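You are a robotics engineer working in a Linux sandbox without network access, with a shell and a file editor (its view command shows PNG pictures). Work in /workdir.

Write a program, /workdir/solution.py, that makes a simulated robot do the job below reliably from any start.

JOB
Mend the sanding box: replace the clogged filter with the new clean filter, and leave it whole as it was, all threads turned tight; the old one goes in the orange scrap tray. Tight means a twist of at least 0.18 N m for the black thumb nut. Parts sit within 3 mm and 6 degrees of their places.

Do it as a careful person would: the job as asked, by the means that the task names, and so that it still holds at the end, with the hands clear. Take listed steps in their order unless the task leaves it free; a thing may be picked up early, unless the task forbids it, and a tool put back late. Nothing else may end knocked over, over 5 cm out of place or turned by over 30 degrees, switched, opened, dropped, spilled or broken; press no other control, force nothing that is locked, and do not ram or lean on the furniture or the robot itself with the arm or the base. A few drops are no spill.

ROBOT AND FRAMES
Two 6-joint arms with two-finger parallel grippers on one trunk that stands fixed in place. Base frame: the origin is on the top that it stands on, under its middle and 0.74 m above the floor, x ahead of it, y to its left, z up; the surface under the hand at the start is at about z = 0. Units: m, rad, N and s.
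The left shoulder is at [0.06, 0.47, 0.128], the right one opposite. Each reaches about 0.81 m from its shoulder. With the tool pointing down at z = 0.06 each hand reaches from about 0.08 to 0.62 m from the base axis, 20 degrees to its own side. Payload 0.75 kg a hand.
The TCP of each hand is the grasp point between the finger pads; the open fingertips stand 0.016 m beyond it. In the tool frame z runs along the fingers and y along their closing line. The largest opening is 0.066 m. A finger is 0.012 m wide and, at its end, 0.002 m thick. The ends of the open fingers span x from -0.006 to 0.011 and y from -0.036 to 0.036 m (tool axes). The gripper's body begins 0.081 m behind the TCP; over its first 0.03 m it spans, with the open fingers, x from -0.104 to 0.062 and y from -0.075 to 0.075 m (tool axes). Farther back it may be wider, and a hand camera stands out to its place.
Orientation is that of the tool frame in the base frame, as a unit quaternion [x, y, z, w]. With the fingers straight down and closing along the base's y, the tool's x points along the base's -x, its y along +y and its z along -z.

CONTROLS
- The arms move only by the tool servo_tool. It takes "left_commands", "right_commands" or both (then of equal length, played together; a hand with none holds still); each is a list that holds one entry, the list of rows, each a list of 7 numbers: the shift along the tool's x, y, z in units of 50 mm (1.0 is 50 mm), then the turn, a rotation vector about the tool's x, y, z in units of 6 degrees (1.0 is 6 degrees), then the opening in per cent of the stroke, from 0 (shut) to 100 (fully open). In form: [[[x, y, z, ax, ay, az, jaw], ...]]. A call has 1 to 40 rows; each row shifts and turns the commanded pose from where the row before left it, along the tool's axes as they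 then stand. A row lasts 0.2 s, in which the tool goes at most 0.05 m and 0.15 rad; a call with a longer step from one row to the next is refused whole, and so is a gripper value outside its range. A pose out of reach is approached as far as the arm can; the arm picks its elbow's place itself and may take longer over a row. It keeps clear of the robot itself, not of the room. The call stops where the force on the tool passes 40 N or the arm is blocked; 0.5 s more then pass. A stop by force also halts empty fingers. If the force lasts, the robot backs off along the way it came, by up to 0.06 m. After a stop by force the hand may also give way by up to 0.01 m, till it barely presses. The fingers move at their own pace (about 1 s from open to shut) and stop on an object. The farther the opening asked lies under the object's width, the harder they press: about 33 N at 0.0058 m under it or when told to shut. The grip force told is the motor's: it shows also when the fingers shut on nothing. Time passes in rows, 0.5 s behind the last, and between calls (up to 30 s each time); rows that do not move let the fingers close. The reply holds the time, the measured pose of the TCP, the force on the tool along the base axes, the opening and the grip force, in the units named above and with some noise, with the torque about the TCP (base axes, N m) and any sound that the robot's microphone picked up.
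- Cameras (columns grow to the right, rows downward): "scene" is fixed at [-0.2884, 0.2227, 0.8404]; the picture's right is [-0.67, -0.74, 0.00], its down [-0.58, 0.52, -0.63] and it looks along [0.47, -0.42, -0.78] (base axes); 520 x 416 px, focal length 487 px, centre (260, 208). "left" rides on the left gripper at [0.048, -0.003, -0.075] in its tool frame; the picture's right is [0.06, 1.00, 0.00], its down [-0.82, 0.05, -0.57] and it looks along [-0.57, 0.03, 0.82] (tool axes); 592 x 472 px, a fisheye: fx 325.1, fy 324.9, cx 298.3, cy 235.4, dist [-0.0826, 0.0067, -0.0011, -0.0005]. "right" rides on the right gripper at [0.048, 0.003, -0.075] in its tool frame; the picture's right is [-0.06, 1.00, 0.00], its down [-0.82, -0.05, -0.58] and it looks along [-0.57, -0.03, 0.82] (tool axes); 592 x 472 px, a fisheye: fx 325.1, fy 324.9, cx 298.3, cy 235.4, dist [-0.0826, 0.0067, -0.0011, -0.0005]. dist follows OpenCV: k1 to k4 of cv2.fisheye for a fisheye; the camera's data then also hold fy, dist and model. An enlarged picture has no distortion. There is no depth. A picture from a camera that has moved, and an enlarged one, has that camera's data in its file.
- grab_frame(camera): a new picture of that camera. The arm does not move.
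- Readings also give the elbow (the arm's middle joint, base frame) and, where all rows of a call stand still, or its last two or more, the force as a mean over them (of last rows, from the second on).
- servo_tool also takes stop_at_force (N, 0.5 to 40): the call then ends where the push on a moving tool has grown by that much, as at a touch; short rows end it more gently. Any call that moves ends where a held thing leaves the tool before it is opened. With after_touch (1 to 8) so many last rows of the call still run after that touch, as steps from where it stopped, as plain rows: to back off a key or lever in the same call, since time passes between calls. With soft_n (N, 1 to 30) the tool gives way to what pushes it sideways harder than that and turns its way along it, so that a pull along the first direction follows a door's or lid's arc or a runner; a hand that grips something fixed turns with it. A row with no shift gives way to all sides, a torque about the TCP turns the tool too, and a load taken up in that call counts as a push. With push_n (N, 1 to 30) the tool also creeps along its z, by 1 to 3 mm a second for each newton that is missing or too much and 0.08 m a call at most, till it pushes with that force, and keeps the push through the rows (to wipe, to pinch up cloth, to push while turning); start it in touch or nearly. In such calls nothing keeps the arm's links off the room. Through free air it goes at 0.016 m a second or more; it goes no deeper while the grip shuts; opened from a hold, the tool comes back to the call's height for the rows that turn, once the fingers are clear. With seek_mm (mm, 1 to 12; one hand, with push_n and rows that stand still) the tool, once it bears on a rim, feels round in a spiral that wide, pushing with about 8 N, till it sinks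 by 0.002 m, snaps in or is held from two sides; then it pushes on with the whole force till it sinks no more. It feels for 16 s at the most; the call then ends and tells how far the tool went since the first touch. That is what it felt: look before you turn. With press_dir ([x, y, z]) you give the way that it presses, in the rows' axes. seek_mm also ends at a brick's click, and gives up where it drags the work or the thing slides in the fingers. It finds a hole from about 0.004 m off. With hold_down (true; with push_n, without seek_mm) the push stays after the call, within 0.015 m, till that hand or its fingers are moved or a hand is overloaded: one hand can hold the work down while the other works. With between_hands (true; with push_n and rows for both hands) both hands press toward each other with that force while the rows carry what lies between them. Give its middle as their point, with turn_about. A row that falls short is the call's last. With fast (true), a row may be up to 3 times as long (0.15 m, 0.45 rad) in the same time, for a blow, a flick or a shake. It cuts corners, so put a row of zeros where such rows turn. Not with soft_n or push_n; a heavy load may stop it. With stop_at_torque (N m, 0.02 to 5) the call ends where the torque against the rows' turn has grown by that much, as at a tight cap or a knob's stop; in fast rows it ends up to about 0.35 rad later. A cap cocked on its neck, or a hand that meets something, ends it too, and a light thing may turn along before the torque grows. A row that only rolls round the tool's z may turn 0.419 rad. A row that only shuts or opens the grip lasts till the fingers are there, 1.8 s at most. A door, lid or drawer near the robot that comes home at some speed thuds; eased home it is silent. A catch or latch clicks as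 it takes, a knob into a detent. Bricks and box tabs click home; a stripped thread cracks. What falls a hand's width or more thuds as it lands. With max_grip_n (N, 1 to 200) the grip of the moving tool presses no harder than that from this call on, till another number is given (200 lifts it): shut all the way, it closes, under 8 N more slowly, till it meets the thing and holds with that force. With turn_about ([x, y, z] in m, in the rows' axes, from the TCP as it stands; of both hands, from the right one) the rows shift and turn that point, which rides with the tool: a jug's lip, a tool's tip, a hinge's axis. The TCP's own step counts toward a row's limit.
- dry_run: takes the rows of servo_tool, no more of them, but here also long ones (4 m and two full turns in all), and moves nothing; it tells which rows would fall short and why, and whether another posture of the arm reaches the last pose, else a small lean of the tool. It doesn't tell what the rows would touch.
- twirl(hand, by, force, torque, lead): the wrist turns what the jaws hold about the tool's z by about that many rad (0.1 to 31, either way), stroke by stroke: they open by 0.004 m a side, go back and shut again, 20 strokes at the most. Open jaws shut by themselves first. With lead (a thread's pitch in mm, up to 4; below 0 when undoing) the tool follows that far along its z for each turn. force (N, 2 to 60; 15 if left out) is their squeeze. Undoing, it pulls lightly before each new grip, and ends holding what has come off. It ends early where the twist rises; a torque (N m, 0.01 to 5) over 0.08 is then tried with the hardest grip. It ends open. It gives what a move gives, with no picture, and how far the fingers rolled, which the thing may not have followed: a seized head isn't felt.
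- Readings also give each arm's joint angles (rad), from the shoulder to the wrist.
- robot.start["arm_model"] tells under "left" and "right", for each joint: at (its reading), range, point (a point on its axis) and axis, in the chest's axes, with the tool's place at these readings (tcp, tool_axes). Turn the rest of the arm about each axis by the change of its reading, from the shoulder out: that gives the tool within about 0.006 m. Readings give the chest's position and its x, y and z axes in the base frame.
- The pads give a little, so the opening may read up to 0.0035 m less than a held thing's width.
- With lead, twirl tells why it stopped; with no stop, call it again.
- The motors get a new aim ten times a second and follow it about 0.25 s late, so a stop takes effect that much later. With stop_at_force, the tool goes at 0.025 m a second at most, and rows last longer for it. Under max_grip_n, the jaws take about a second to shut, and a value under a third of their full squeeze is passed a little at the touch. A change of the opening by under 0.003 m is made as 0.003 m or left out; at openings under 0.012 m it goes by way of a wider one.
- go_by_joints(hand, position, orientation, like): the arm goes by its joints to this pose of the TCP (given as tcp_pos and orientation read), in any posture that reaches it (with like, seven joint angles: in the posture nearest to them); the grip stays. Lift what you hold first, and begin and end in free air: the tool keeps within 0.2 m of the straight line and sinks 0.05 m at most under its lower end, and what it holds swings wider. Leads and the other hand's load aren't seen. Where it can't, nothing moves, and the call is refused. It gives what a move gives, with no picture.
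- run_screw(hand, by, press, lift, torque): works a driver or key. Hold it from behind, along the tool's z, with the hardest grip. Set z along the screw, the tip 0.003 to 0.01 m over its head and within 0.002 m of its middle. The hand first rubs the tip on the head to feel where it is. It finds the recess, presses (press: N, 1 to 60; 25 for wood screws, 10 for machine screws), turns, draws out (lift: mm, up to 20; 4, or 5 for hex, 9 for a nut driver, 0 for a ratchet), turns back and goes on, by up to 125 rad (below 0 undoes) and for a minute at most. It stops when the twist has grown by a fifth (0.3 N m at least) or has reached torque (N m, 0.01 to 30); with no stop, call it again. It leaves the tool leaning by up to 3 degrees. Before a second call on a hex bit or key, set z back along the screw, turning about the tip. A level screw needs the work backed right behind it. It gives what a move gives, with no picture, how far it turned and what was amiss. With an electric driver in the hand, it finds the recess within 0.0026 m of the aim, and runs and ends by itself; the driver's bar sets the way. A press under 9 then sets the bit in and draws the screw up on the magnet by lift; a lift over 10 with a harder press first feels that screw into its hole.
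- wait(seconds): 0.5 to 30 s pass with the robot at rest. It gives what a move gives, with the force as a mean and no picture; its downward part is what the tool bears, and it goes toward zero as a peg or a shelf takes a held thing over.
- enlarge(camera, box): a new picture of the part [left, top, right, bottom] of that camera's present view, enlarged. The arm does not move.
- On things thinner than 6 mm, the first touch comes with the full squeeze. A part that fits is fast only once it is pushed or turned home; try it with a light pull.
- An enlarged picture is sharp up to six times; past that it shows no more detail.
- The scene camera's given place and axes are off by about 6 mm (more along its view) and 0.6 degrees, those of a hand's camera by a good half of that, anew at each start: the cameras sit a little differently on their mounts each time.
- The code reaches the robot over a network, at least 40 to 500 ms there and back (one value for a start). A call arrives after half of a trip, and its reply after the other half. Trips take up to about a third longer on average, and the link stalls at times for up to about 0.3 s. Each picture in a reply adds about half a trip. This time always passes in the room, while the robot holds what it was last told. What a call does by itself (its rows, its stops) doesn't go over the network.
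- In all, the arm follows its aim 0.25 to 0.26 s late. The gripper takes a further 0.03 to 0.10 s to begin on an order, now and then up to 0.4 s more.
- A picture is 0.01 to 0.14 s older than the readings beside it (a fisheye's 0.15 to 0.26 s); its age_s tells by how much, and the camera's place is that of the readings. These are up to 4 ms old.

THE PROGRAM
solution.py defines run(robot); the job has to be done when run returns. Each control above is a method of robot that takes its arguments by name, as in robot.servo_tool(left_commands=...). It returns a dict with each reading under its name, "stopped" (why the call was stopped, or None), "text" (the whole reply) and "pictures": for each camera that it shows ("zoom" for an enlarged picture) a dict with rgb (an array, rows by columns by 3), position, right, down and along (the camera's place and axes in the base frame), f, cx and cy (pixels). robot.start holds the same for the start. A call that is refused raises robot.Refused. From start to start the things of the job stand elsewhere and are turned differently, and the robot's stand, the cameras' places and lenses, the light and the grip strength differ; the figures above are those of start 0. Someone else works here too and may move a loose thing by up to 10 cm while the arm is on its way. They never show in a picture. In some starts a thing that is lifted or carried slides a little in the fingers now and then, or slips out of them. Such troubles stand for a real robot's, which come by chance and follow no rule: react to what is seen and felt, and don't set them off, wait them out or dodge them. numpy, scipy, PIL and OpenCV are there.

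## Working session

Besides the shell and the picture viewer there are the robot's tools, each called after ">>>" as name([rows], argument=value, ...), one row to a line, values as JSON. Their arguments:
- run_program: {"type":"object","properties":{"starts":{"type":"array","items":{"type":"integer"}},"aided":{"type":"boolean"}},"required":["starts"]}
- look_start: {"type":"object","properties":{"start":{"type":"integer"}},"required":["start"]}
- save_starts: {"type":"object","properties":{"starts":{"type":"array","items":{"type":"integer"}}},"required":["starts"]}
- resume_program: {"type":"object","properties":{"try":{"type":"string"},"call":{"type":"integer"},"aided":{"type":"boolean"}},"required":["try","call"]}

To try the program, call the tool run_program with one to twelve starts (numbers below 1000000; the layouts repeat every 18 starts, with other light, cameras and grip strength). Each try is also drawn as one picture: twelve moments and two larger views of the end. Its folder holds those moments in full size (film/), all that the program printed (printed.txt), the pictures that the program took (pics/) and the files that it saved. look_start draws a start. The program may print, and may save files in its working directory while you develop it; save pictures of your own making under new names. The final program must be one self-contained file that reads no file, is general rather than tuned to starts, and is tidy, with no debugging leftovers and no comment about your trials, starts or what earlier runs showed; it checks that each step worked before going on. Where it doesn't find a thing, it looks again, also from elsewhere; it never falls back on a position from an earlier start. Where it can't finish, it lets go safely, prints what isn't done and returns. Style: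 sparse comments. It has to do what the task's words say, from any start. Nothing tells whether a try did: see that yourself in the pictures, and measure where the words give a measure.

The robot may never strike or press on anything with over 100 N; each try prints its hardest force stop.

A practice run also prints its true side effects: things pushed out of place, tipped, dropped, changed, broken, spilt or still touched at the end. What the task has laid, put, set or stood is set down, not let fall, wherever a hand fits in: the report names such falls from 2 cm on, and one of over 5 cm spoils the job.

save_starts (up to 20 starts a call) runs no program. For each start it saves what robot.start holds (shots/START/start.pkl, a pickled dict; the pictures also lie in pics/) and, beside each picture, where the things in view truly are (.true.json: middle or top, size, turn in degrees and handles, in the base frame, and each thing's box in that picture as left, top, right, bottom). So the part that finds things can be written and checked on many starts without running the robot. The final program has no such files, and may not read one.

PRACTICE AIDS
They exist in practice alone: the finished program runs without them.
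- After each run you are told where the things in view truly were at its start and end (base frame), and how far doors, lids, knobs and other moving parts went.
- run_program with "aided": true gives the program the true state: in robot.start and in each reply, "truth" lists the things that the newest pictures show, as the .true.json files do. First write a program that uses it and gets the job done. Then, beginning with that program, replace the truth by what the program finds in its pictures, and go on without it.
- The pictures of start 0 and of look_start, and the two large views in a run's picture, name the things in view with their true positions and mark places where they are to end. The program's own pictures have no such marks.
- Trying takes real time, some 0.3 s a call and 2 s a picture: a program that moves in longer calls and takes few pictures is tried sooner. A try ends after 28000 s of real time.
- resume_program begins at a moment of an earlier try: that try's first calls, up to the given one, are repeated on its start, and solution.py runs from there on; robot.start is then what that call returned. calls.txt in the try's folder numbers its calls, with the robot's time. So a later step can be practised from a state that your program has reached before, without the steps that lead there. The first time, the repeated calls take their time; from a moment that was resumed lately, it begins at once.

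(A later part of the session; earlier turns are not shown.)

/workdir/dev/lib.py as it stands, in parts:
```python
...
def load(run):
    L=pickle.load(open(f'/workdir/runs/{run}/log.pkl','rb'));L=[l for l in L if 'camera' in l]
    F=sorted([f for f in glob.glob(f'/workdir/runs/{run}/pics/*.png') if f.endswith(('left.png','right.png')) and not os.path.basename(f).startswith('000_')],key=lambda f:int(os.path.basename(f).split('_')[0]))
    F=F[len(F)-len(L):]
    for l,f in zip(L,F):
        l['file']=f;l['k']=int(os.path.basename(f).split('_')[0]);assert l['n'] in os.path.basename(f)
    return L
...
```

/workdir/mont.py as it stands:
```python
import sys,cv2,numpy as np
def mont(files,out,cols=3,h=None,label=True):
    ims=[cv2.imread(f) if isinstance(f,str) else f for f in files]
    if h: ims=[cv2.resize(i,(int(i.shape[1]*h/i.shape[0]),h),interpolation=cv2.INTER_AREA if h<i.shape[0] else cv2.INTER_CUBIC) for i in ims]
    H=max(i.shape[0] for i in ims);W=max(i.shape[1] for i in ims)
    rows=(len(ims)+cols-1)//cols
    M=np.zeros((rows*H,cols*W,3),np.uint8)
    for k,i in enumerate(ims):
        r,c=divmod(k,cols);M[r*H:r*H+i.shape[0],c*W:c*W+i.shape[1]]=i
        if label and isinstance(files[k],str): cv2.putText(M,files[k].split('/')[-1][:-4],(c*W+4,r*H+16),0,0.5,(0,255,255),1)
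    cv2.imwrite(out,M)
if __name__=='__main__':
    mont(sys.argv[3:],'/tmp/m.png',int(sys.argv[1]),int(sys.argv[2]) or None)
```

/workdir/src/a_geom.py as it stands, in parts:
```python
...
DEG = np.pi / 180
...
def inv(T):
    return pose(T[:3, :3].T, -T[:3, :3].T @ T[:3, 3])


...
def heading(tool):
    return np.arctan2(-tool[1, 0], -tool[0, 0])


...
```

```bash
cd /workdir; cat dev/e6.py; cat dev/lib.py; ls dev runs
```

```text
def say(a,r):
    a.take(r);a.lead[:]=0
    t=r['text'].split('\n')
    note('REPLY',r['stopped'],[x for x in t if not x.startswith(('left_','right_','chest','clock'))],a.tool[:3,3]*1e3,'tilt',tilt_of(a.tool)/DEG,'head',heading(a.tool)/DEG,'op',a.opening*1e3,a.force,r[a.name+'_moment'],truth('black thumb nut'))
    return r['text']
def main(robot):
  closed=GRILLE+NUT.shifted(STUD_X,0,NUT_HEIGHT)+NUT.shifted(-STUD_X,0,NUT_HEIGHT)
  v=View(robot.start['pictures']['scene'])
  f=search(v,closed,[0.25,0,0.087],0.25,np.arange(0,180,4)*DEG,lean=0.02);T=v.camera@f.T
  W=level([T[0,3],T[1,3],0.087],wrap(yaw_of(T)+np.pi/2,np.pi)-np.pi/2)
  tr=[t for t in robot.start['truth'] if t['name']=='slatted grille'][0]['centre'];W[:2,3]=tr[:2]
  Y=yaw_of(W);SIG=[.005]*3+[.03]*3
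  arms={}
  for n in ('left','right'):
    a=arms[n]=Arm(robot,n);s=a.side
    a.step(downward([0.27,0.3*s,0.26],0));a.step(downward([0.27,0.34*s,0.15],0));a.calibrate()
    a.step(downward([0.24,0.33*s,0.22],0))
  def zoom(a,box=[200,90,400,290]): robot.enlarge(camera=a.name,box=box)
  def fix(a,shape=GRILLE,P=None,others=(),wide=False):
    P=W if P is None else P
    v=a.look()
    if wide:f=search(v,shape,P[:3,3],0.04,yaw_of(P)+np.arange(-9,10,3)*DEG,(-.014,-.007,0,.007,.014))
    else:f=fit(v,shape,inv(v.camera)@P,SIG,others=others)
    a.learn(v,f,P);note('fix',a.name,f.share,f.count,a.error*UNITS);return v
  def nutfit(v,P):
    f=fit(v,NUT,inv(v.camera)@P,[.003,.003,.004,.002,.002,.002]);T=v.camera@f.T
    note('nut',f.share,f.count,(inv(W)@T)[:3,3]*1e3,truth('black thumb nut'));return T
  def lower(a,target,pace=.004):
    a.settle(shift(z=.012)@target,.001,.002)
    a.step(shift(z=-.005)@target,pace,False);note('lower',gap(target,a.tool)*UNITS,a.force)
    a.step(shift(z=-.005)@target,pace,False);note('lower',gap(target,a.tool)*UNITS,a.force)
  spot={};mat=W[2,3]-.077
  for n in ('left','right'):
    a=arms[n];s=a.side;H=Y+(0 if s==1 else np.pi)
    a.settle(downward(apply(W,[-.05*s,0,.13]),H),.004,.004,.05);fix(a,closed,wide=True)
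    at=lambda z,yaw=H:downward(apply(W,[-STUD_X*s,0,z]),yaw)
    a.jaw=0.04
    a.settle(at(0.05),.002,.002);fix(a);a.settle(at(0.036));v=fix(a);N=nutfit(v,W@shift(-STUD_X*s,0,.015))
    a.step(at(.028),.005);a.settle(at(.0215));fix(a)
    for sg in (1,-1):
        r=robot.dry_run(**{n+'_commands':[[[0,0,0,0,0,sg*.2/(6*DEG),60]]*15]});note('dry',a.q[5],sg,r['text'][:600])
    top=.015;Q=2.7
    for k in range(9):
        a.roll(Q+s*a.q[5])
        a.settle(at(top+.0065,heading(a.tool)),.0007,.0012,.7*DEG)
        v=fix(a,others=[(NUT,inv(a.tool@a.mount)@N)]);N=nutfit(v,N);top=N[2,3]-W[2,3]
        a.grip(0);op=a.opening;r=a.roll(-2*Q);note('stroke',k,r,op*1e3,a.opening*1e3,(inv(W)@a.tool)[:3,3]*1e3,a.force,a.reply[n+'_moment'],a.reply['stopped'])
        a.grip(.037)
    a.roll(s*a.q[5]);a.settle(at(top+.0065));v=fix(a);N=nutfit(v,N);zoom(a)
    a.grip(0);v=fix(a);N=nutfit(v,N)
    for dz in (.004,.01,.02):
        a.step(at(top+.0065+dz),.004);v=fix(a);nutfit(v,a.tool@inv(downward([0,0,.0065],H))@level([0,0,0],0));zoom(a)
    a.step(at(.07))
    spot[n]=apply(W,[-.06*s,.14,-.077+.015]);P=lambda z:downward(spot[n]+[0,0,z],H)
    a.settle(P(.13),.004,.004);a.look();lower(a,P(.0065));a.look();a.grip(.04);a.look();zoom(a);note(truth('black thumb nut'))
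    a.step(P(.035),.01);a.look();zoom(a);a.step(P(.08));a.look();a.step(P(.15));a.look()
    a.step(at(.09));a.settle(at(.05));fix(a);zoom(a,[200,40,400,240]);a.step(at(.12))
    if n=='right':a.step(downward([0.24,0.33*s,0.22],0))
  a=arms['left'];s=1;H=Y
  at=lambda z,dx=0:downward(apply(W,[0.0038+dx,0,z]),H)
  a.jaw=.066;a.settle(at(.1,-.03),.002,.002);fix(a);zoom(a,[170,0,430,260]);a.jaw=.025;a.settle(at(.04));fix(a);a.step(at(.027),.005);a.settle(at(.0195));fix(a)
  a.grip(0);note('op',a.opening*1e3);fix(a);zoom(a,[150,100,450,400])
  for z in (.025,.035,.045):
      a.step(at(z),.005);a.look();note(truth('slatted grille'))
  zoom(a,[240,250,360,370]);a.step(at(.06))
  GP=level(apply(W,[-.37,.11,-.087+.003]),Y+np.pi/2);g=lambda z:downward(apply(GP,[.0038,0,z]),yaw_of(GP))
  a.step(g(.13));a.look();lower(a,g(.0195));a.look();a.grip(.025);a.look();a.step(g(.06),.01);a.look();a.jaw=.066;a.step(g(.12));a.look();zoom(a,[150,0,450,300]);note(truth('slatted grille'))
  TP=apply(W,[-.2,.025,-.073]);a.step(downward(TP+[0,0,.2],0));a.look();a.step(downward(TP+[0,.05,.15],H));a.look()
  B=W@shift(z=-PLATE);F=B@shift(z=-POCKET)
  a.settle(at(.08,-.02),.003,.003);fix(a,BOX+FILTER.shifted(0,0,-POCKET),B,wide=True)
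  a.settle(at(.03));fix(a,BOX,B)
  ft=lambda z:downward(apply(F,[.0038,0,z]),H)
  a.jaw=.025;a.settle(ft(.04));fix(a,FILTER,F);a.step(ft(.027),.005);a.settle(ft(.0195));fix(a,FILTER,F);a.grip(0);note('op',a.opening*1e3);a.look()
  for z in (.03,.045,.06,.075,.095):
      a.step(ft(z),.005);a.look();note(truth('clogged filter'),a.force)
  a.step(downward(apply(W,[-.1,0,.08]),0));a.look()
  t=lambda z:downward(TP+[.0038,0,.0205+z],0)
  a.step(t(.13));a.look();lower(a,t(.0195));a.look();a.grip(.025);a.step(t(.06),.01);a.look();a.jaw=.066;a.step(t(.14));a.look();note(truth('clogged filter'))
  a.step(downward([0.24,0.33,0.22],0))
  a=arms['right'];H=Y+np.pi
  a.jaw=.066;a.settle(downward(apply(W,[.02,0,.08]),H),.003,.003);fix(a,BOX,B,wide=True);zoom(a,[150,0,450,300]);a.settle(downward(apply(W,[-.0038,0,.05]),H));fix(a,BOX,B)
  a.step(downward([.13,-.28,.255],0));a.look()
  pickle.dump(dict(W=W,spot=spot,GP=GP,TP=TP,arms={n:dict(mount=a.mount,error=a.error,lead=a.lead) for n,a in arms.items()},start={k:robot.start[k] for k in ('arm_model','chest axes','chest position')}),open('state.pkl','wb'))
import sys,json,pickle,glob,os
sys.path.insert(0,'/workdir');sys.path.insert(0,'/workdir/dev')
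for _f in ('a_geom','b_vision','c_shapes','d_arm'): exec(open(f'/workdir/src/{_f}.py').read())
from mont import mont
np.set_printoptions(precision=2,suppress=True,linewidth=200)
UNITS=np.array([1e3,1e3,1e3,57.3,57.3,57.3])
def note(*a): pass
def pic(path):
    p=json.load(open(path[:-4]+'.json'));p['rgb']=np.ascontiguousarray(cv2.imread(path)[...,::-1]);return p
def draw(v,k=2,gamma=1,marks=None):
    im=cv2.resize((255*(v.rgb[...,::-1]/255.)**gamma).astype(np.uint8),None,fx=k,fy=k,interpolation=cv2.INTER_CUBIC)
    for uv,ag in ([v.marks] if marks is None else marks):
        for p,a in zip(uv,np.broadcast_to(ag,len(uv))): cv2.circle(im,tuple(int(x) for x in np.round(((p+.5)*k-.5)*8)),9,(0,int(255*a),int(255*(1-a))),-1,cv2.LINE_AA,3)
    return im
def rectify(v,T,x0,x1,y0,y1,res,z=0):
    """T: thing in camera frame"""
    X,Y=np.meshgrid(np.arange(x0,x1,res),np.arange(y0,y1,res));P=np.stack([X,-Y,0*X+z],-1)*MM
    return np.ascontiguousarray(v.sample(v.project(apply(T,P)),v.rgb)[...,::-1])
def bundle(views,Ts,fn,g,sg,iters=8,reach=3):
    g=np.array(g,float);g0=g.copy();n=len(g);Ts=list(Ts)
    for it in range(iters):
        S=fn(g);D=[(fn(g+1e-3*np.eye(n)[i]).edges[:,:3]-S.edges[:,:3])/1e-3 for i in range(n)]
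        S.edges=np.c_[S.edges,np.arange(len(S.edges))]
        N=n+6*len(views);H=np.zeros((N,N));b=np.zeros(N);rs=[]
        for k,(v,T) in enumerate(zip(views,Ts)):
            E,P,uv,nn=visible_edges(v,S,T,());idx=E[:,10].astype(int)
            off,st=nearest_edges(v,uv,nn,E[:,9],reach)
            gr=np.stack([((v.project(P+d*1e-5)-uv)*nn).sum(1)/1e-5 for d in T[:3,:3].T],1)
            J=np.zeros((len(E),N));J[:,n+6*k:n+6*k+6]=np.c_[gr,np.cross(E[:,:3],gr)]
            for i in range(n):J[:,i]=(gr*D[i][idx]).sum(1)
            w=st**2/(st**2+36)/(1+(off/(reach/3))**2)**1.5
            H+=J.T@(J*w[:,None]);b+=J.T@(w*off);v.marks=(uv,st**2/(st**2+36)*np.exp(-off**2));rs.append(v.marks[1].mean())
        H[:n,:n]+=np.diag(1/np.array(sg,float)**2);b[:n]-=(g-g0)/np.array(sg,float)**2;H[n:,n:]+=np.eye(N-n)*1e2
        d=np.linalg.solve(H,b);g+=d[:n]
        Ts=[T@from_vector(d[n+6*k:n+6*k+6]) for k,T in enumerate(Ts)]
    return g,Ts,np.array(rs)
class Bot: pass
def fake(start=0,name='left'):
    r=Bot();r.start=pickle.load(open(f'/workdir/shots/{start%18}/start.pkl','rb'));return Arm(r,name)
def keep(*a): pass
_A={}
def load(run):
    L=pickle.load(open(f'/workdir/runs/{run}/log.pkl','rb'));L=[l for l in L if 'camera' in l]
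    F=sorted([f for f in glob.glob(f'/workdir/runs/{run}/pics/*.png') if f.endswith(('left.png','right.png')) and not os.path.basename(f).startswith('000_')],key=lambda f:int(os.path.basename(f).split('_')[0]))
    F=F[len(F)-len(L):]
    for l,f in zip(L,F):
        l['file']=f;l['k']=int(os.path.basename(f).split('_')[0]);assert l['n'] in os.path.basename(f)
    return L
def view_of(l,zoom=False):
    if l['n'] not in _A:_A[l['n']]=fake(0,l['n'])
    a=_A[l['n']];a.mount,a.error,a.opening=l['mount'],l['error'],l['op']
    p=pic(l['file'] if not zoom else os.path.dirname(l['file'])+'/%03d_zoom.png'%(l['k']+1))
    a.robot.grab_frame=lambda camera:dict(pictures={camera:p})
    v=a.look();v.tool=v.camera@inv(a.mount);return v
dev:
boxfit.py
e1.py
e2.py
e3.py
e4.py
e5.py
e6.py
err.pkl
fing.pkl
fing.py
fing2.py
kin.py
ld.py
lib.py
lib0.py
obox.py
obox2.py
plot.py
vis.py

runs:
002_start4
003_start4
004_start4
005_start0
005_start14
005_start4
006_start0
006_start14
007_start0
008_start0
009_start0
009_start1
009_start7
```

```bash
cd /workdir; cat runs/009_start0/notes.txt | cut -c1-260 | tail -70; cat runs/009_start0/printed.txt | tail; ls runs/009_start0
```

```text
184 216 dry -0.24 1 every row is in reach
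185 216 dry -0.24 -1 right hand would fall short: row 15 (row 15: joint 6 at its end (1 is at the shoulder); short by 0.002 m and 0.157 rad; another posture of the arm reaches the last pose)
188 220 fix right 0.72 190 [-2.35  4.68  2.18  1.99 -0.16  4.16]
188 220 nut 0.55 36 [77.04 -0.21 16.15] [([0.3, 0.013, 0.018], 164.0, 0), ([0.16, -0.123, 0.094], -90.0, 0)]
190 224 stroke 0 -5.39 26.2 26.0 [77.55  0.69 23.58] [-2.4 -5.6  2.6] [-0.25, -0.08, -0.01] None
194 230 fix right 0.72 192 [-2.22  5.21  1.51  2.18 -0.2   4.08]
194 230 nut 0.55 36 [77.27 -0.18 16.64] [([0.3, 0.013, 0.018], 164.0, 0), ([0.16, -0.123, 0.095], -142.0, 0)]
196 234 stroke 1 -5.39 26.9 26.7 [77.01  0.82 23.31] [-2.  -2.6  4. ] [-0.06, -0.16, -0.03] None
200 239 fix right 0.72 190 [-1.98  4.95  1.6   2.02 -0.2   4.14]
200 239 nut 0.53 36 [77.18 -0.11 17.64] [([0.3, 0.013, 0.018], 164.0, 0), ([0.16, -0.123, 0.096], 167.0, 0)]
202 244 stroke 2 -5.39 26.7 26.7 [78.56  0.03 24.9 ] [2.3 6.2 0.2] [0.12, 0.13, 0.01] None
206 249 fix right 0.72 194 [-2.35  4.57  2.07  2.25 -0.14  4.08]
206 249 nut 0.53 36 [77.29 -0.22 18.29] [([0.3, 0.013, 0.018], 164.0, 0), ([0.16, -0.123, 0.097], 116.0, 0)]
208 254 stroke 3 -5.4 26.0 26.0 [77.75  0.68 24.47] [-2.7 -9.2  3.7] [0.01, -0.16, 0.03] None
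213 260 fix right 0.75 193 [-2.05  4.99  1.72  2.18 -0.11  3.92]
213 260 nut 0.56 36 [77.28 -0.18 19.15] [([0.3, 0.013, 0.018], 164.0, 0), ([0.16, -0.123, 0.098], 66.0, 0)]
215 264 stroke 4 -5.39 26.7 26.2 [77.14  0.79 26.12] [1.3 3.5 1. ] [0.09, -0.06, -0.07] None
225 274 fix right 0.73 197 [-1.93  4.28  2.62  2.28 -0.26  3.9 ]
225 274 nut 0.57 36 [77.17 -0.22 20.18] [([0.3, 0.013, 0.018], 164.0, 0), ([0.16, -0.123, 0.099], 10.0, 0)]
227 279 stroke 5 -5.38 26.9 26.9 [77.95  0.9  26.42] [-2.2 -9.9  2.6] [0.0, -0.16, -0.02] None
231 285 fix right 0.76 196 [-2.14  5.35  1.64  2.13 -0.03  4.05]
231 285 nut 0.58 36 [77.04 -0.21 21.13] [([0.3, 0.013, 0.018], 164.0, 0), ([0.16, -0.123, 0.1], -42.0, 0)]
233 289 stroke 6 -5.4 26.9 26.9 [77.37  0.3  25.54] [ 2.5  2.4 -4.2] [0.12, -0.26, -0.03] None
238 295 fix right 0.74 199 [-2.16  4.52  1.66  2.11 -0.13  3.87]
238 295 nut 0.56 36 [77.17 -0.23 21.9 ] [([0.3, 0.013, 0.018], 164.0, 0), ([0.16, -0.123, 0.1], -94.0, 0)]
240 300 stroke 7 -5.39 26.0 26.0 [78.29 -0.14 27.56] [1.4 1.7 0.3] [-0.11, 0.06, 0.0] None
243 304 fix right 0.74 201 [-1.91  4.78  1.69  2.09 -0.01  6.09]
243 304 nut 0.6 36 [77.12 -0.4  21.56] [([0.3, 0.013, 0.018], 164.0, 0), ([0.16, -0.122, 0.1], -144.0, 0)]
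245 309 stroke 8 -5.39 26.7 26.7 [78.04  0.32 28.29] [1.3 0.6 0.6] [0.03, -0.07, 0.02] None
252 315 fix right 0.74 382 [-1.44  4.79  2.14  1.79 -0.08  4.06]
252 315 nut 0.45 36 [76.64 -0.08 17.66] [([0.3, 0.013, 0.018], 164.0, 0), ([0.16, -0.123, 0.1], 165.0, 0)]
255 317 fix right 0.74 312 [-2.38  5.04  2.27  1.78  0.02  4.07]
255 317 nut 0.15 24 [77.85  0.06 14.55] [([0.3, 0.013, 0.018], 164.0, 0), ([0.16, -0.123, 0.101], 164.0, 0)]
257 318 fix right 0.77 313 [-2.62  5.02  2.09  1.77 -0.23  4.01]
257 318 nut 0.57 25 [76.35  0.39 22.79] [([0.3, 0.013, 0.018], 164.0, 0), ([0.16, -0.122, 0.104], 166.0, 0)]
260 320 fix right 0.77 314 [-2.28  5.1   2.23  1.76 -0.19  4.  ]
260 320 nut 0.61 25 [76.5   0.51 29.03] [([0.3, 0.013, 0.018], 164.0, 0), ([0.16, -0.122, 0.11], 166.0, 0)]
263 322 fix right 0.76 318 [-2.4   5.17  2.22  1.74 -0.24  4.  ]
263 322 nut 0.57 25 [77.17 -1.12 38.68] [([0.3, 0.013, 0.018], 164.0, 0), ([0.159, -0.123, 0.119], 166.0, 1)]
272 332 lower [-0.04 -0.91  1.12  0.12 -0.08 -0.34] [-1.9 -4.6 19.6]
273 334 lower [-0.04 -0.81  1.12  0.21 -0.16 -0.34] [-1.8 -5.5 17.2]
277 335 [([0.3, 0.013, 0.018], 164.0, 0), ([0.301, -0.103, 0.018], 166.0, 0)]
291 348 fix right 0.84 418 [-2.34  4.93  2.03  1.82 -0.05  4.05]
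297 355 fix left 0.74 484 [-1.51  2.9   5.63 -0.16  3.52  3.61]
309 365 fix left 0.77 261 [-0.92  4.8   5.85  0.14  3.67  4.04]
313 369 fix left 0.67 232 [-0.34  4.23  5.38 -0.13  3.66  4.31]
314 370 op 5.3
315 370 fix left 0.65 182 [-0.73  3.72  5.75 -0.26  3.51  4.19]
318 373 [([0.16, -0.044, 0.098], -90.0, 0)]
320 374 [([0.159, -0.044, 0.109], -90.0, 1)]
322 376 [([0.162, -0.039, 0.119], -90.0, 2)]
330 387 lower [ 0.3   0.47  1.95 -0.33 -0.28  0.1 ] [-8.9  5.3 30.4]
331 389 left stopped stopped in row 4 (left hand): the force on the tool passed its limit at 43 N (the readings are from after the stop); the commanded pose is now the measured one
331 389 lower [ 0.3   0.37  1.95 -0.32 -0.51  0.1 ] [-0.8  1.1  3.7]
339 394 [([0.261, 0.329, 0.011], 2.0, 0)]
347 406 fix left 0.71 585 [-1.47  3.93  6.02 -0.37  3.39  3.79]
358 415 fix left 0.63 195 [-0.69  3.66  6.4  -0.28  3.48  4.07]
362 418 fix left 0.75 178 [-0.73  3.63  5.59 -0.44  3.64  4.17]
367 422 fix left 0.72 161 [-0.19  3.52  5.82 -0.48  3.73  4.34]
368 424 op 6.9
371 426 [([0.161, -0.044, 0.072], -90.0, 0)] [ 0.5 -1.9 -3.1]
373 427 [([0.16, -0.044, 0.086], -90.0, 0)] [ 1.1 -2.  -3.3]
375 429 [([0.16, -0.042, 0.102], -90.0, 0)] [-0.3  0.  -2.8]
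377 431 [([0.162, -0.043, 0.118], -90.0, 0)] [-0.2 -1.8 -1.8]
379 433 [([0.159, -0.042, 0.133], -90.0, 0)] [-0.2  4.6 -3.2]
387 445 lower [-0.17  1.81  2.32 -0.37 -0.18 -0.35] [-1.2  3.4 22.7]
388 446 lower [ 0.03  1.01  2.32 -0.36 -0.41 -0.35] [-1.5  6.8 14.6]
394 452 [([0.18, 0.159, 0.034], 0.0, 0)]
399 460 fix right 0.83 297 [-3.83  4.95  2.83  1.57 -0.32  4.05]
404 464 fix right 0.79 234 [-4.48  5.51  3.14  1.93 -0.3   4.06]
calls.txt
film
film.png
log.pkl
notes.txt
pics
printed.txt
solution.py
state.pkl
trace.txt
```

View /workdir/start0/pics/000_scene.png

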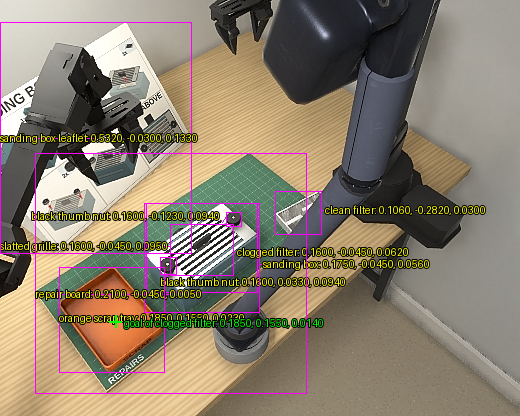

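```bash
cd /workdir; cat mont.py; python3 - <<'E'
exec(open('/workdir/dev/lib.py').read())
L=load('009_start0')
for l in L: print(l['k'],l['call'],l['n'],(l['camera']@inv(l['mount']))[:3,3]*1e3,round(heading(l['camera']@inv(l['mount']))/DEG),round(l['op']*1e3,1))
E
```

```text
import sys,cv2,numpy as np
def mont(files,out,cols=3,h=None,label=True):
    ims=[cv2.imread(f) if isinstance(f,str) else f for f in files]
    if h: ims=[cv2.resize(i,(int(i.shape[1]*h/i.shape[0]),h),interpolation=cv2.INTER_AREA if h<i.shape[0] else cv2.INTER_CUBIC) for i in ims]
    H=max(i.shape[0] for i in ims);W=max(i.shape[1] for i in ims)
    rows=(len(ims)+cols-1)//cols
    M=np.zeros((rows*H,cols*W,3),np.uint8)
    for k,i in enumerate(ims):
        r,c=divmod(k,cols);M[r*H:r*H+i.shape[0],c*W:c*W+i.shape[1]]=i
        if label and isinstance(files[k],str): cv2.putText(M,files[k].split('/')[-1][:-4],(c*W+4,r*H+16),0,0.5,(0,255,255),1)
    cv2.imwrite(out,M)
if __name__=='__main__':
    mont(sys.argv[3:],'/tmp/m.png',int(sys.argv[1]),int(sys.argv[2]) or None)
4 3 left [270.09 341.24 150.99] 0 65.9
9 7 right [ 266.13 -342.13  149.53] 0 65.9
14 11 left [159.23   4.93 212.48] -90 65.9
17 14 left [158.99  33.07 135.26] -89 39.9
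30 25 left [157.99  33.14 120.68] -89 39.9
37 31 left [159.38  32.87 107.82] -89 39.9
53 45 left [159.25  32.71 108.74] 131 39.9
68 57 left [158.78  32.92 107.39] 132 37.2
79 66 left [159.02  32.67 107.74] 131 36.7
87 72 left [158.61  32.73 107.41] 132 36.7
94 78 left [158.72  33.34 110.08] 132 37.2
105 87 left [158.54  32.74 110.08] 132 37.6
115 95 left [158.68  32.68 110.37] 131 36.7
124 103 left [158.01  33.12 112.39] 131 37.2
132 109 left [158.91  32.16 112.82] 131 37.2
141 117 left [158.81  34.02 111.1 ] -89 36.7
144 120 left [159.36  32.87 113.14] -89 26.0
146 122 left [158.96  33.77 114.66] -89 26.0
150 125 left [159.05  33.01 121.64] -89 26.0
153 128 left [159.29  32.95 131.49] -89 26.0
157 132 left [297.93  16.59 153.26] -89 26.0
164 138 left [298.16  14.68  28.74] -89 26.0
166 140 left [298.26  15.13  27.28] -89 40.1
169 143 left [301.03  15.68  58.5 ] -89 40.1
173 146 left [297.86  17.92 105.09] -89 40.1
175 148 left [298.15  17.47 178.52] -89 40.1
183 155 left [159.    32.95 135.74] -89 40.1
197 168 right [ 182.16 -124.29  213.87] 77 65.9
205 175 right [ 161.13 -123.85  135.33] 91 39.9
209 179 right [ 161.24 -122.95  123.32] 91 39.9
213 183 right [ 161.24 -123.74  108.39] 91 39.9
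218 188 right [ 161.07 -122.72  108.  ] -78 39.9
225 194 right [ 161.25 -123.19  110.07] -77 37.2
232 200 right [ 161.23 -123.59  109.7 ] -77 36.7
239 206 right [ 160.83 -123.25  109.86] -77 36.7
246 213 right [ 160.85 -123.13  111.59] -77 37.2
259 225 right [ 160.87 -123.07  111.49] -76 37.2
266 231 right [ 160.76 -123.45  112.05] -76 36.7
274 238 right [ 161.24 -123.43  113.91] -76 36.7
279 243 right [ 160.51 -123.46  114.55] -77 37.2
289 252 right [ 161.08 -122.92  114.57] 91 36.7
292 255 right [ 161.91 -123.53  115.08] 89 26.0
294 257 right [ 161.79 -122.63  118.34] 91 26.0
297 260 right [ 161.25 -122.88  124.23] 91 26.0
300 263 right [ 160.23 -123.5   133.79] 91 26.0
306 268 right [ 301.32 -103.25  152.45] 91 26.0
312 274 right [ 301.17 -103.72   32.09] 91 26.0
314 276 right [ 302.32 -102.51   27.44] 91 39.9
317 279 right [ 299.37 -101.62   57.  ] 91 40.1
320 282 right [ 300.93 -103.51  105.12] 91 40.1
322 284 right [ 300.54 -103.05  174.96] 91 40.1
330 291 right [ 161.15 -122.78  136.82] 91 40.1
336 297 left [159.36 -20.6  184.59] -89 65.9
349 309 left [160.78 -49.65 125.56] -89 24.8
353 313 left [160.15 -49.28 104.83] -89 24.8
355 315 left [160.37 -50.29 105.16] -89 5.3
358 318 left [159.42 -50.17 108.57] -89 5.3
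360 320 left [159.32 -50.16 119.58] -89 5.3
362 322 left [162.02 -46.24 130.17] -89 5.3
366 326 left [266.98 325.88 133.95] 1 5.3
373 332 left [267.88 327.37  23.29] 1 5.3
375 334 left [267.82 326.96  23.55] 1 25.2
377 336 left [267.12 326.47  61.68] 1 25.2
379 338 left [267.59 327.23 120.81] 1 65.3
382 341 left [184.46 156.35 208.43] 0 65.3
384 343 left [179.1  204.29 168.04] -89 65.3
389 347 left [158.55 -27.   168.22] -89 65.3
400 358 left [160.4  -48.99 117.24] -89 65.3
404 362 left [160.44 -48.43 102.21] -89 25.2
409 367 left [160.24 -48.93  80.37] -89 25.2
411 369 left [160.86 -49.14  81.27] -89 6.9
413 371 left [160.86 -49.06  91.6 ] -89 6.9
416 373 left [159.98 -49.47 105.19] -89 6.9
418 375 left [160.13 -48.12 121.15] -89 6.9
420 377 left [162.02 -48.96 137.72] -89 6.9
422 379 left [159.65 -48.42 152.94] -89 6.9
424 381 left [156.53  55.69 172.52] 0 6.9
426 383 left [185.97 154.89 166.28] 0 6.9
432 389 left [186.03 156.3   55.43] 0 6.9
436 392 left [185.57 157.69  95.54] 0 25.0
438 394 left [186.16 155.17 175.67] 0 65.9
443 399 right [160.25 -65.74 166.44] 91 65.9
448 404 right [159.84 -41.73 135.29] 91 65.9
450 406 right [ 128.96 -285.16  257.32] 0 65.9
```

```bash
cd /workdir; python3 - <<'E'
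import json,glob
import numpy as np
for s in range(18):
    f=glob.glob(f'shots/{s}/pics/*scene.true.json')[0]
    T=json.load(open(f))['things']
    d={t['name']:t for t in T}
    if s==0:
        for t in T: print(t)
    print(s,*[(n[:8],d[n]['centre'],d[n]['yaw']) for n in ('clean filter','orange scrap tray','sanding box leaflet','slatted grille') if n in d], [n for n in d if n not in ('clean filter','orange scrap tray','sanding box leaflet','slatted grille','black thumb nut','clogged filter','sanding box','repair board')])
E
```

```text
{'name': 'clean filter', 'centre': [0.106, -0.282, 0.03], 'size': [0.118, 0.07, 0.039], 'yaw': -99.0, 'tilt': 0, 'foot_top_z': [0.01, 0.049], 'box': [275, 191, 321, 234]}
{'name': 'slatted grille', 'centre': [0.16, -0.045, 0.095], 'size': [0.184, 0.104, 0.021], 'yaw': -90.0, 'tilt': 0, 'foot_top_z': [0.084, 0.105], 'box': [146, 203, 257, 292]}
{'name': 'black thumb nut', 'centre': [0.16, 0.033, 0.094], 'size': [0.028, 0.028, 0.015], 'yaw': -90.0, 'tilt': 0, 'foot_top_z': [0.087, 0.102], 'box': [160, 257, 176, 274]}
{'name': 'black thumb nut', 'centre': [0.16, -0.123, 0.094], 'size': [0.028, 0.028, 0.015], 'yaw': -90.0, 'tilt': 0, 'foot_top_z': [0.087, 0.102], 'box': [226, 212, 241, 226]}
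{'name': 'clogged filter', 'centre': [0.16, -0.045, 0.062], 'size': [0.118, 0.07, 0.039], 'yaw': -90.0, 'tilt': 0, 'foot_top_z': [0.042, 0.081], 'box': [170, 224, 233, 275]}
{'name': 'scrap tray', 'top': [0.185, 0.155, 0.014], 'size': [0.114, 0.164], 'yaw': -90.0}
{'name': 'sanding box', 'centre': [0.175, -0.045, 0.056], 'size': [0.188, 0.142, 0.091], 'yaw': -90.0, 'tilt': 0, 'foot_top_z': [0.01, 0.101], 'box': [144, 203, 259, 312]}
{'name': 'repair board', 'centre': [0.21, -0.045, 0.005], 'size': [0.56, 0.26, 0.01], 'yaw': -90.0, 'tilt': 0, 'foot_top_z': [0.0, 0.01], 'box': [35, 153, 306, 393]}
{'name': 'orange scrap tray', 'centre': [0.185, 0.155, 0.023], 'size': [0.12, 0.17, 0.025], 'yaw': -90.0, 'tilt': 0, 'foot_top_z': [0.01, 0.035], 'box': [59, 267, 164, 372]}
{'name': 'sanding box leaflet', 'centre': [0.532, -0.03, 0.133], 'size': [0.42, 0.193, 0.265], 'yaw': -78.0, 'tilt': 0, 'foot_top_z': [0.0, 0.265], 'box': [0, 22, 191, 253]}
0 ('clean fi', [0.106, -0.282, 0.03], -99.0) ('orange s', [0.185, 0.155, 0.023], -90.0) ('sanding ', [0.532, -0.03, 0.133], -78.0) ('slatted ', [0.16, -0.045, 0.095], -90.0) ['scrap tray']
1 ('clean fi', [0.163, -0.249, 0.03], 36.0) ('orange s', [0.185, 0.205, 0.023], -90.0) ('sanding ', [0.482, 0.065, 0.133], -92.0) ('slatted ', [0.16, 0.005, 0.095], -90.0) ['scrap tray']
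2 ('clean fi', [0.095, -0.295, 0.03], -145.0) ('orange s', [0.185, 0.155, 0.023], -90.0) ('sanding ', [0.52, -0.134, 0.133], -102.0) ('slatted ', [0.16, -0.045, 0.095], -90.0) ['scrap tray']
3 ('clean fi', [0.081, -0.223, 0.03], 176.0) ('orange s', [0.185, 0.155, 0.023], -90.0) ('sanding ', [0.509, 0.057, 0.133], -91.0) ('slatted ', [0.16, -0.045, 0.095], -90.0) ['scrap tray']
4 ('clean fi', [0.124, -0.289, 0.03], -55.0) ('orange s', [0.185, 0.155, 0.023], -90.0) ('sanding ', [0.498, -0.077, 0.133], -88.0) ('slatted ', [0.16, -0.045, 0.095], -90.0) ['scrap tray']
5 ('clean fi', [0.165, -0.328, 0.029], -48.0) ('orange s', [0.185, 0.155, 0.023], -90.0) ('sanding ', [0.514, -0.126, 0.133], -80.0) ('slatted ', [0.16, -0.045, 0.095], -90.0) ['scrap tray']
6 ('clean fi', [0.098, -0.294, 0.03], 144.0) ('sanding ', [0.494, -0.038, 0.133], -98.0) ('slatted ', [0.16, -0.045, 0.095], -90.0) ['scrap tray', 'folded blue t-shirt']
7 ('clean fi', [0.083, -0.286, 0.03], -15.0) ('orange s', [0.185, 0.155, 0.023], -90.0) ('sanding ', [0.518, -0.08, 0.133], -81.0) ('slatted ', [0.16, -0.045, 0.095], -90.0) ['scrap tray']
8 ('clean fi', [0.138, -0.323, 0.03], -50.0) ('orange s', [0.185, 0.155, 0.023], -90.0) ('sanding ', [0.491, 0.037, 0.133], -91.0) ('slatted ', [0.16, -0.045, 0.095], -90.0) ['scrap tray']
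9 ('clean fi', [0.114, -0.312, 0.03], -40.0) ('orange s', [0.185, 0.155, 0.023], -90.0) ('sanding ', [0.526, -0.003, 0.133], -99.0) ('slatted ', [0.16, -0.045, 0.095], -90.0) ['scrap tray']
10 ('clean fi', [0.184, -0.269, 0.03], -145.0) ('orange s', [0.185, 0.155, 0.023], -90.0) ('sanding ', [0.508, 0.012, 0.133], -99.0) ('slatted ', [0.16, -0.045, 0.095], -90.0) ['scrap tray']
11 ('clean fi', [0.126, -0.231, 0.03], 24.0) ('orange s', [0.185, 0.155, 0.023], -90.0) ('sanding ', [0.496, -0.017, 0.133], -92.0) ('slatted ', [0.16, -0.045, 0.095], -90.0) ['scrap tray']
12 ('clean fi', [0.081, -0.206, 0.03], 166.0) ('orange s', [0.185, 0.155, 0.023], -90.0) ('sanding ', [0.499, -0.078, 0.133], -97.0) ('slatted ', [0.16, -0.045, 0.095], -90.0) ['scrap tray']
13 ('clean fi', [0.077, -0.198, 0.029], -26.0) ('orange s', [0.185, 0.205, 0.023], -90.0) ('sanding ', [0.502, -0.101, 0.133], -79.0) ('slatted ', [0.16, 0.005, 0.095], -90.0) ['scrap tray']
14 ('clean fi', [0.199, -0.305, 0.03], -78.0) ('orange s', [0.185, 0.155, 0.023], -90.0) ('sanding ', [0.512, -0.023, 0.133], -83.0) ('slatted ', [0.16, -0.045, 0.095], -90.0) ['scrap tray']
15 ('clean fi', [0.196, -0.301, 0.03], -175.0) ('orange s', [0.185, 0.155, 0.023], -90.0) ('sanding ', [0.524, -0.146, 0.133], -98.0) ('slatted ', [0.16, -0.045, 0.095], -90.0) ['scrap tray']
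16 ('clean fi', [0.167, -0.268, 0.03], -44.0) ('orange s', [0.185, 0.155, 0.023], -90.0) ('sanding ', [0.474, -0.086, 0.133], -92.0) ('slatted ', [0.16, -0.045, 0.095], -90.0) ['scrap tray']
17 ('clean fi', [0.106, -0.297, 0.03], 138.0) ('slatted ', [0.16, -0.045, 0.095], -90.0) ['scrap tray', 'folded blue t-shirt']
```

```bash
cd /workdir; python3 - <<'E'
import json,glob
for s in (6,17):
  for f in glob.glob(f'shots/{s}/pics/*.true.json'):
    for t in json.load(open(f))['things']:
        if 'shirt' in t['name'] or 'tray' in t['name']: print(s,f[-20:],t)
E
python3 mont.py 3 416 shots/6/pics/*scene.png shots/6/pics/*left.png shots/6/pics/*right.png shots/17/pics/*scene.png shots/17/pics/*left.png shots/17/pics/*right.png
```

```text
6 /000_scene.true.json {'name': 'scrap tray', 'top': [0.185, 0.155, 0.014], 'size': [0.114, 0.164], 'yaw': -90.0}
6 /000_scene.true.json {'name': 'folded blue t-shirt', 'centre': [0.31, 0.653, 0.031], 'size': [0.215, 0.244, 0.021], 'yaw': -89.0, 'tilt': 0, 'foot_top_z': [0.019, 0.043], 'box': [114, 89, 200, 134]}
6 /000_scene.true.json {'name': 'folded blue t-shirt', 'centre': [0.313, 0.657, 0.01], 'size': [0.215, 0.244, 0.021], 'yaw': -91.0, 'tilt': 0, 'foot_top_z': [-0.002, 0.022], 'box': [117, 113, 201, 137]}
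6 /000_right.true.json {'name': 'scrap tray', 'top': [0.185, 0.155, 0.014], 'size': [0.114, 0.164], 'yaw': -90.0}
6 /000_right.true.json {'name': 'folded blue t-shirt', 'centre': [0.31, 0.653, 0.031], 'size': [0.215, 0.244, 0.021], 'yaw': -89.0, 'tilt': 0, 'foot_top_z': [0.019, 0.043]}
6 /000_right.true.json {'name': 'folded blue t-shirt', 'centre': [0.313, 0.657, 0.01], 'size': [0.215, 0.244, 0.021], 'yaw': -91.0, 'tilt': 0, 'foot_top_z': [-0.002, 0.022]}
6 s/000_left.true.json {'name': 'scrap tray', 'top': [0.185, 0.155, 0.014], 'size': [0.114, 0.164], 'yaw': -90.0}
6 s/000_left.true.json {'name': 'folded blue t-shirt', 'centre': [0.31, 0.653, 0.031], 'size': [0.215, 0.244, 0.021], 'yaw': -89.0, 'tilt': 0, 'foot_top_z': [0.019, 0.043], 'box': [346, -67, 577, 161]}
6 s/000_left.true.json {'name': 'folded blue t-shirt', 'centre': [0.313, 0.657, 0.01], 'size': [0.215, 0.244, 0.021], 'yaw': -91.0, 'tilt': 0, 'foot_top_z': [-0.002, 0.022], 'box': [364, 42, 495, 142]}
17 /000_scene.true.json {'name': 'scrap tray', 'top': [0.185, 0.155, 0.014], 'size': [0.114, 0.164], 'yaw': -90.0}
17 /000_scene.true.json {'name': 'folded blue t-shirt', 'centre': [0.31, 0.653, 0.031], 'size': [0.215, 0.244, 0.021], 'yaw': -89.0, 'tilt': 0, 'foot_top_z': [0.019, 0.043], 'box': [115, 78, 194, 120]}
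17 /000_scene.true.json {'name': 'folded blue t-shirt', 'centre': [0.313, 0.657, 0.01], 'size': [0.215, 0.244, 0.021], 'yaw': -91.0, 'tilt': 0, 'foot_top_z': [-0.002, 0.022], 'box': [121, 101, 194, 123]}
17 /000_right.true.json {'name': 'scrap tray', 'top': [0.185, 0.155, 0.014], 'size': [0.114, 0.164], 'yaw': -90.0}
17 /000_right.true.json {'name': 'folded blue t-shirt', 'centre': [0.31, 0.653, 0.031], 'size': [0.215, 0.244, 0.021], 'yaw': -89.0, 'tilt': 0, 'foot_top_z': [0.019, 0.043]}
17 /000_right.true.json {'name': 'folded blue t-shirt', 'centre': [0.313, 0.657, 0.01], 'size': [0.215, 0.244, 0.021], 'yaw': -91.0, 'tilt': 0, 'foot_top_z': [-0.002, 0.022]}
17 s/000_left.true.json {'name': 'scrap tray', 'top': [0.185, 0.155, 0.014], 'size': [0.114, 0.164], 'yaw': -90.0}
17 s/000_left.true.json {'name': 'folded blue t-shirt', 'centre': [0.31, 0.653, 0.031], 'size': [0.215, 0.244, 0.021], 'yaw': -89.0, 'tilt': 0, 'foot_top_z': [0.019, 0.043], 'box': [356, -7, 552, 196]}
17 s/000_left.true.json {'name': 'folded blue t-shirt', 'centre': [0.313, 0.657, 0.01], 'size': [0.215, 0.244, 0.021], 'yaw': -91.0, 'tilt': 0, 'foot_top_z': [-0.002, 0.022]}
```

View /tmp/m.png

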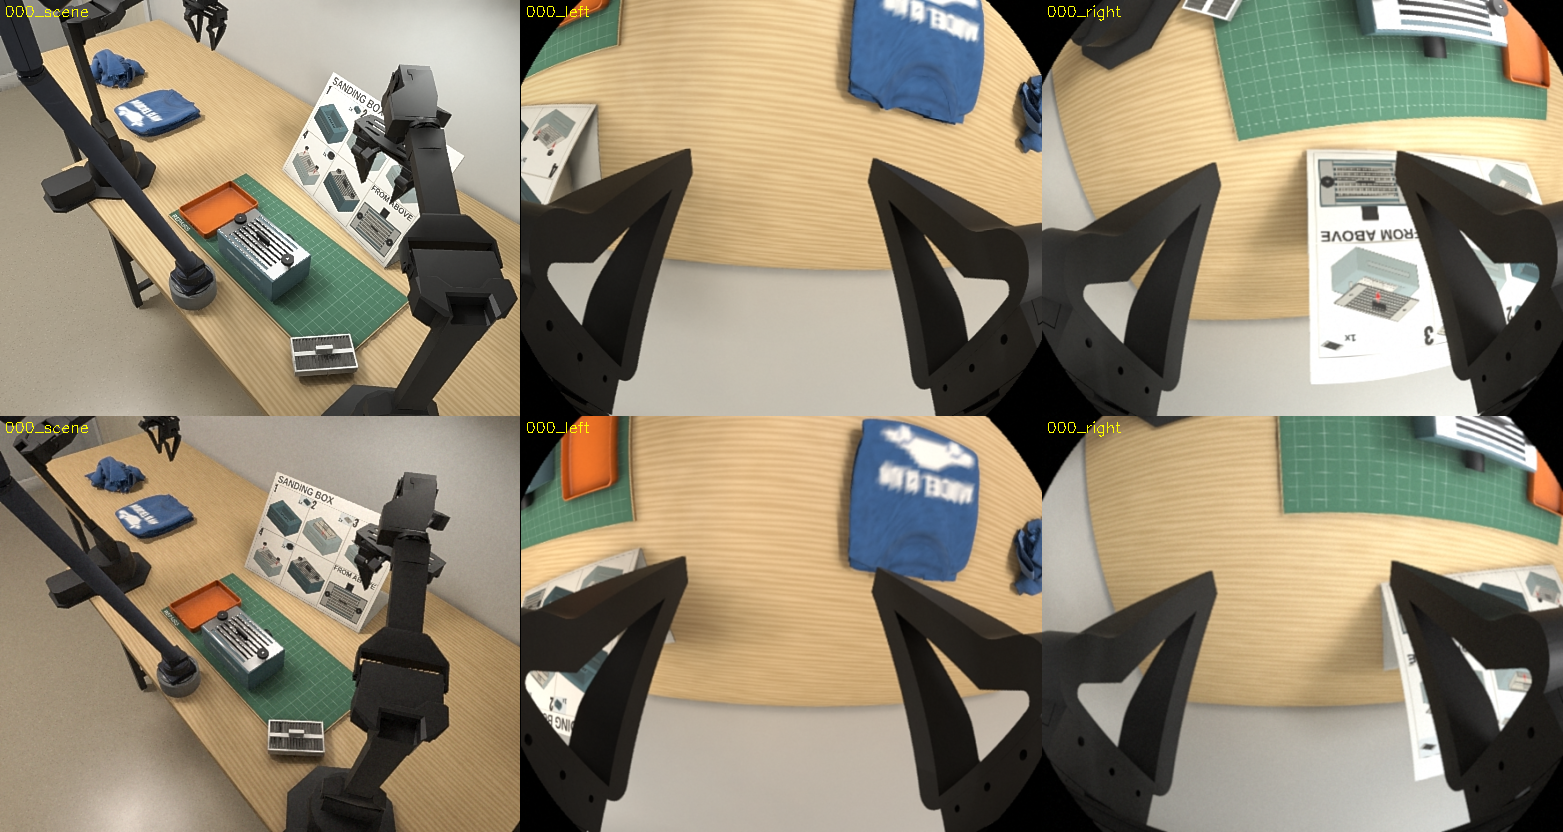

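```bash
cd /workdir/runs/009_start0/pics; python3 /workdir/mont.py 4 380 153_left.png 157_left.png 169_left.png 175_left.png 183_left.png 349_left.png 358_left.png 362_left.png 377_left.png 404_left.png 418_left.png 422_left.png 2>&1 | tail -1
```

```text
(no output)
```

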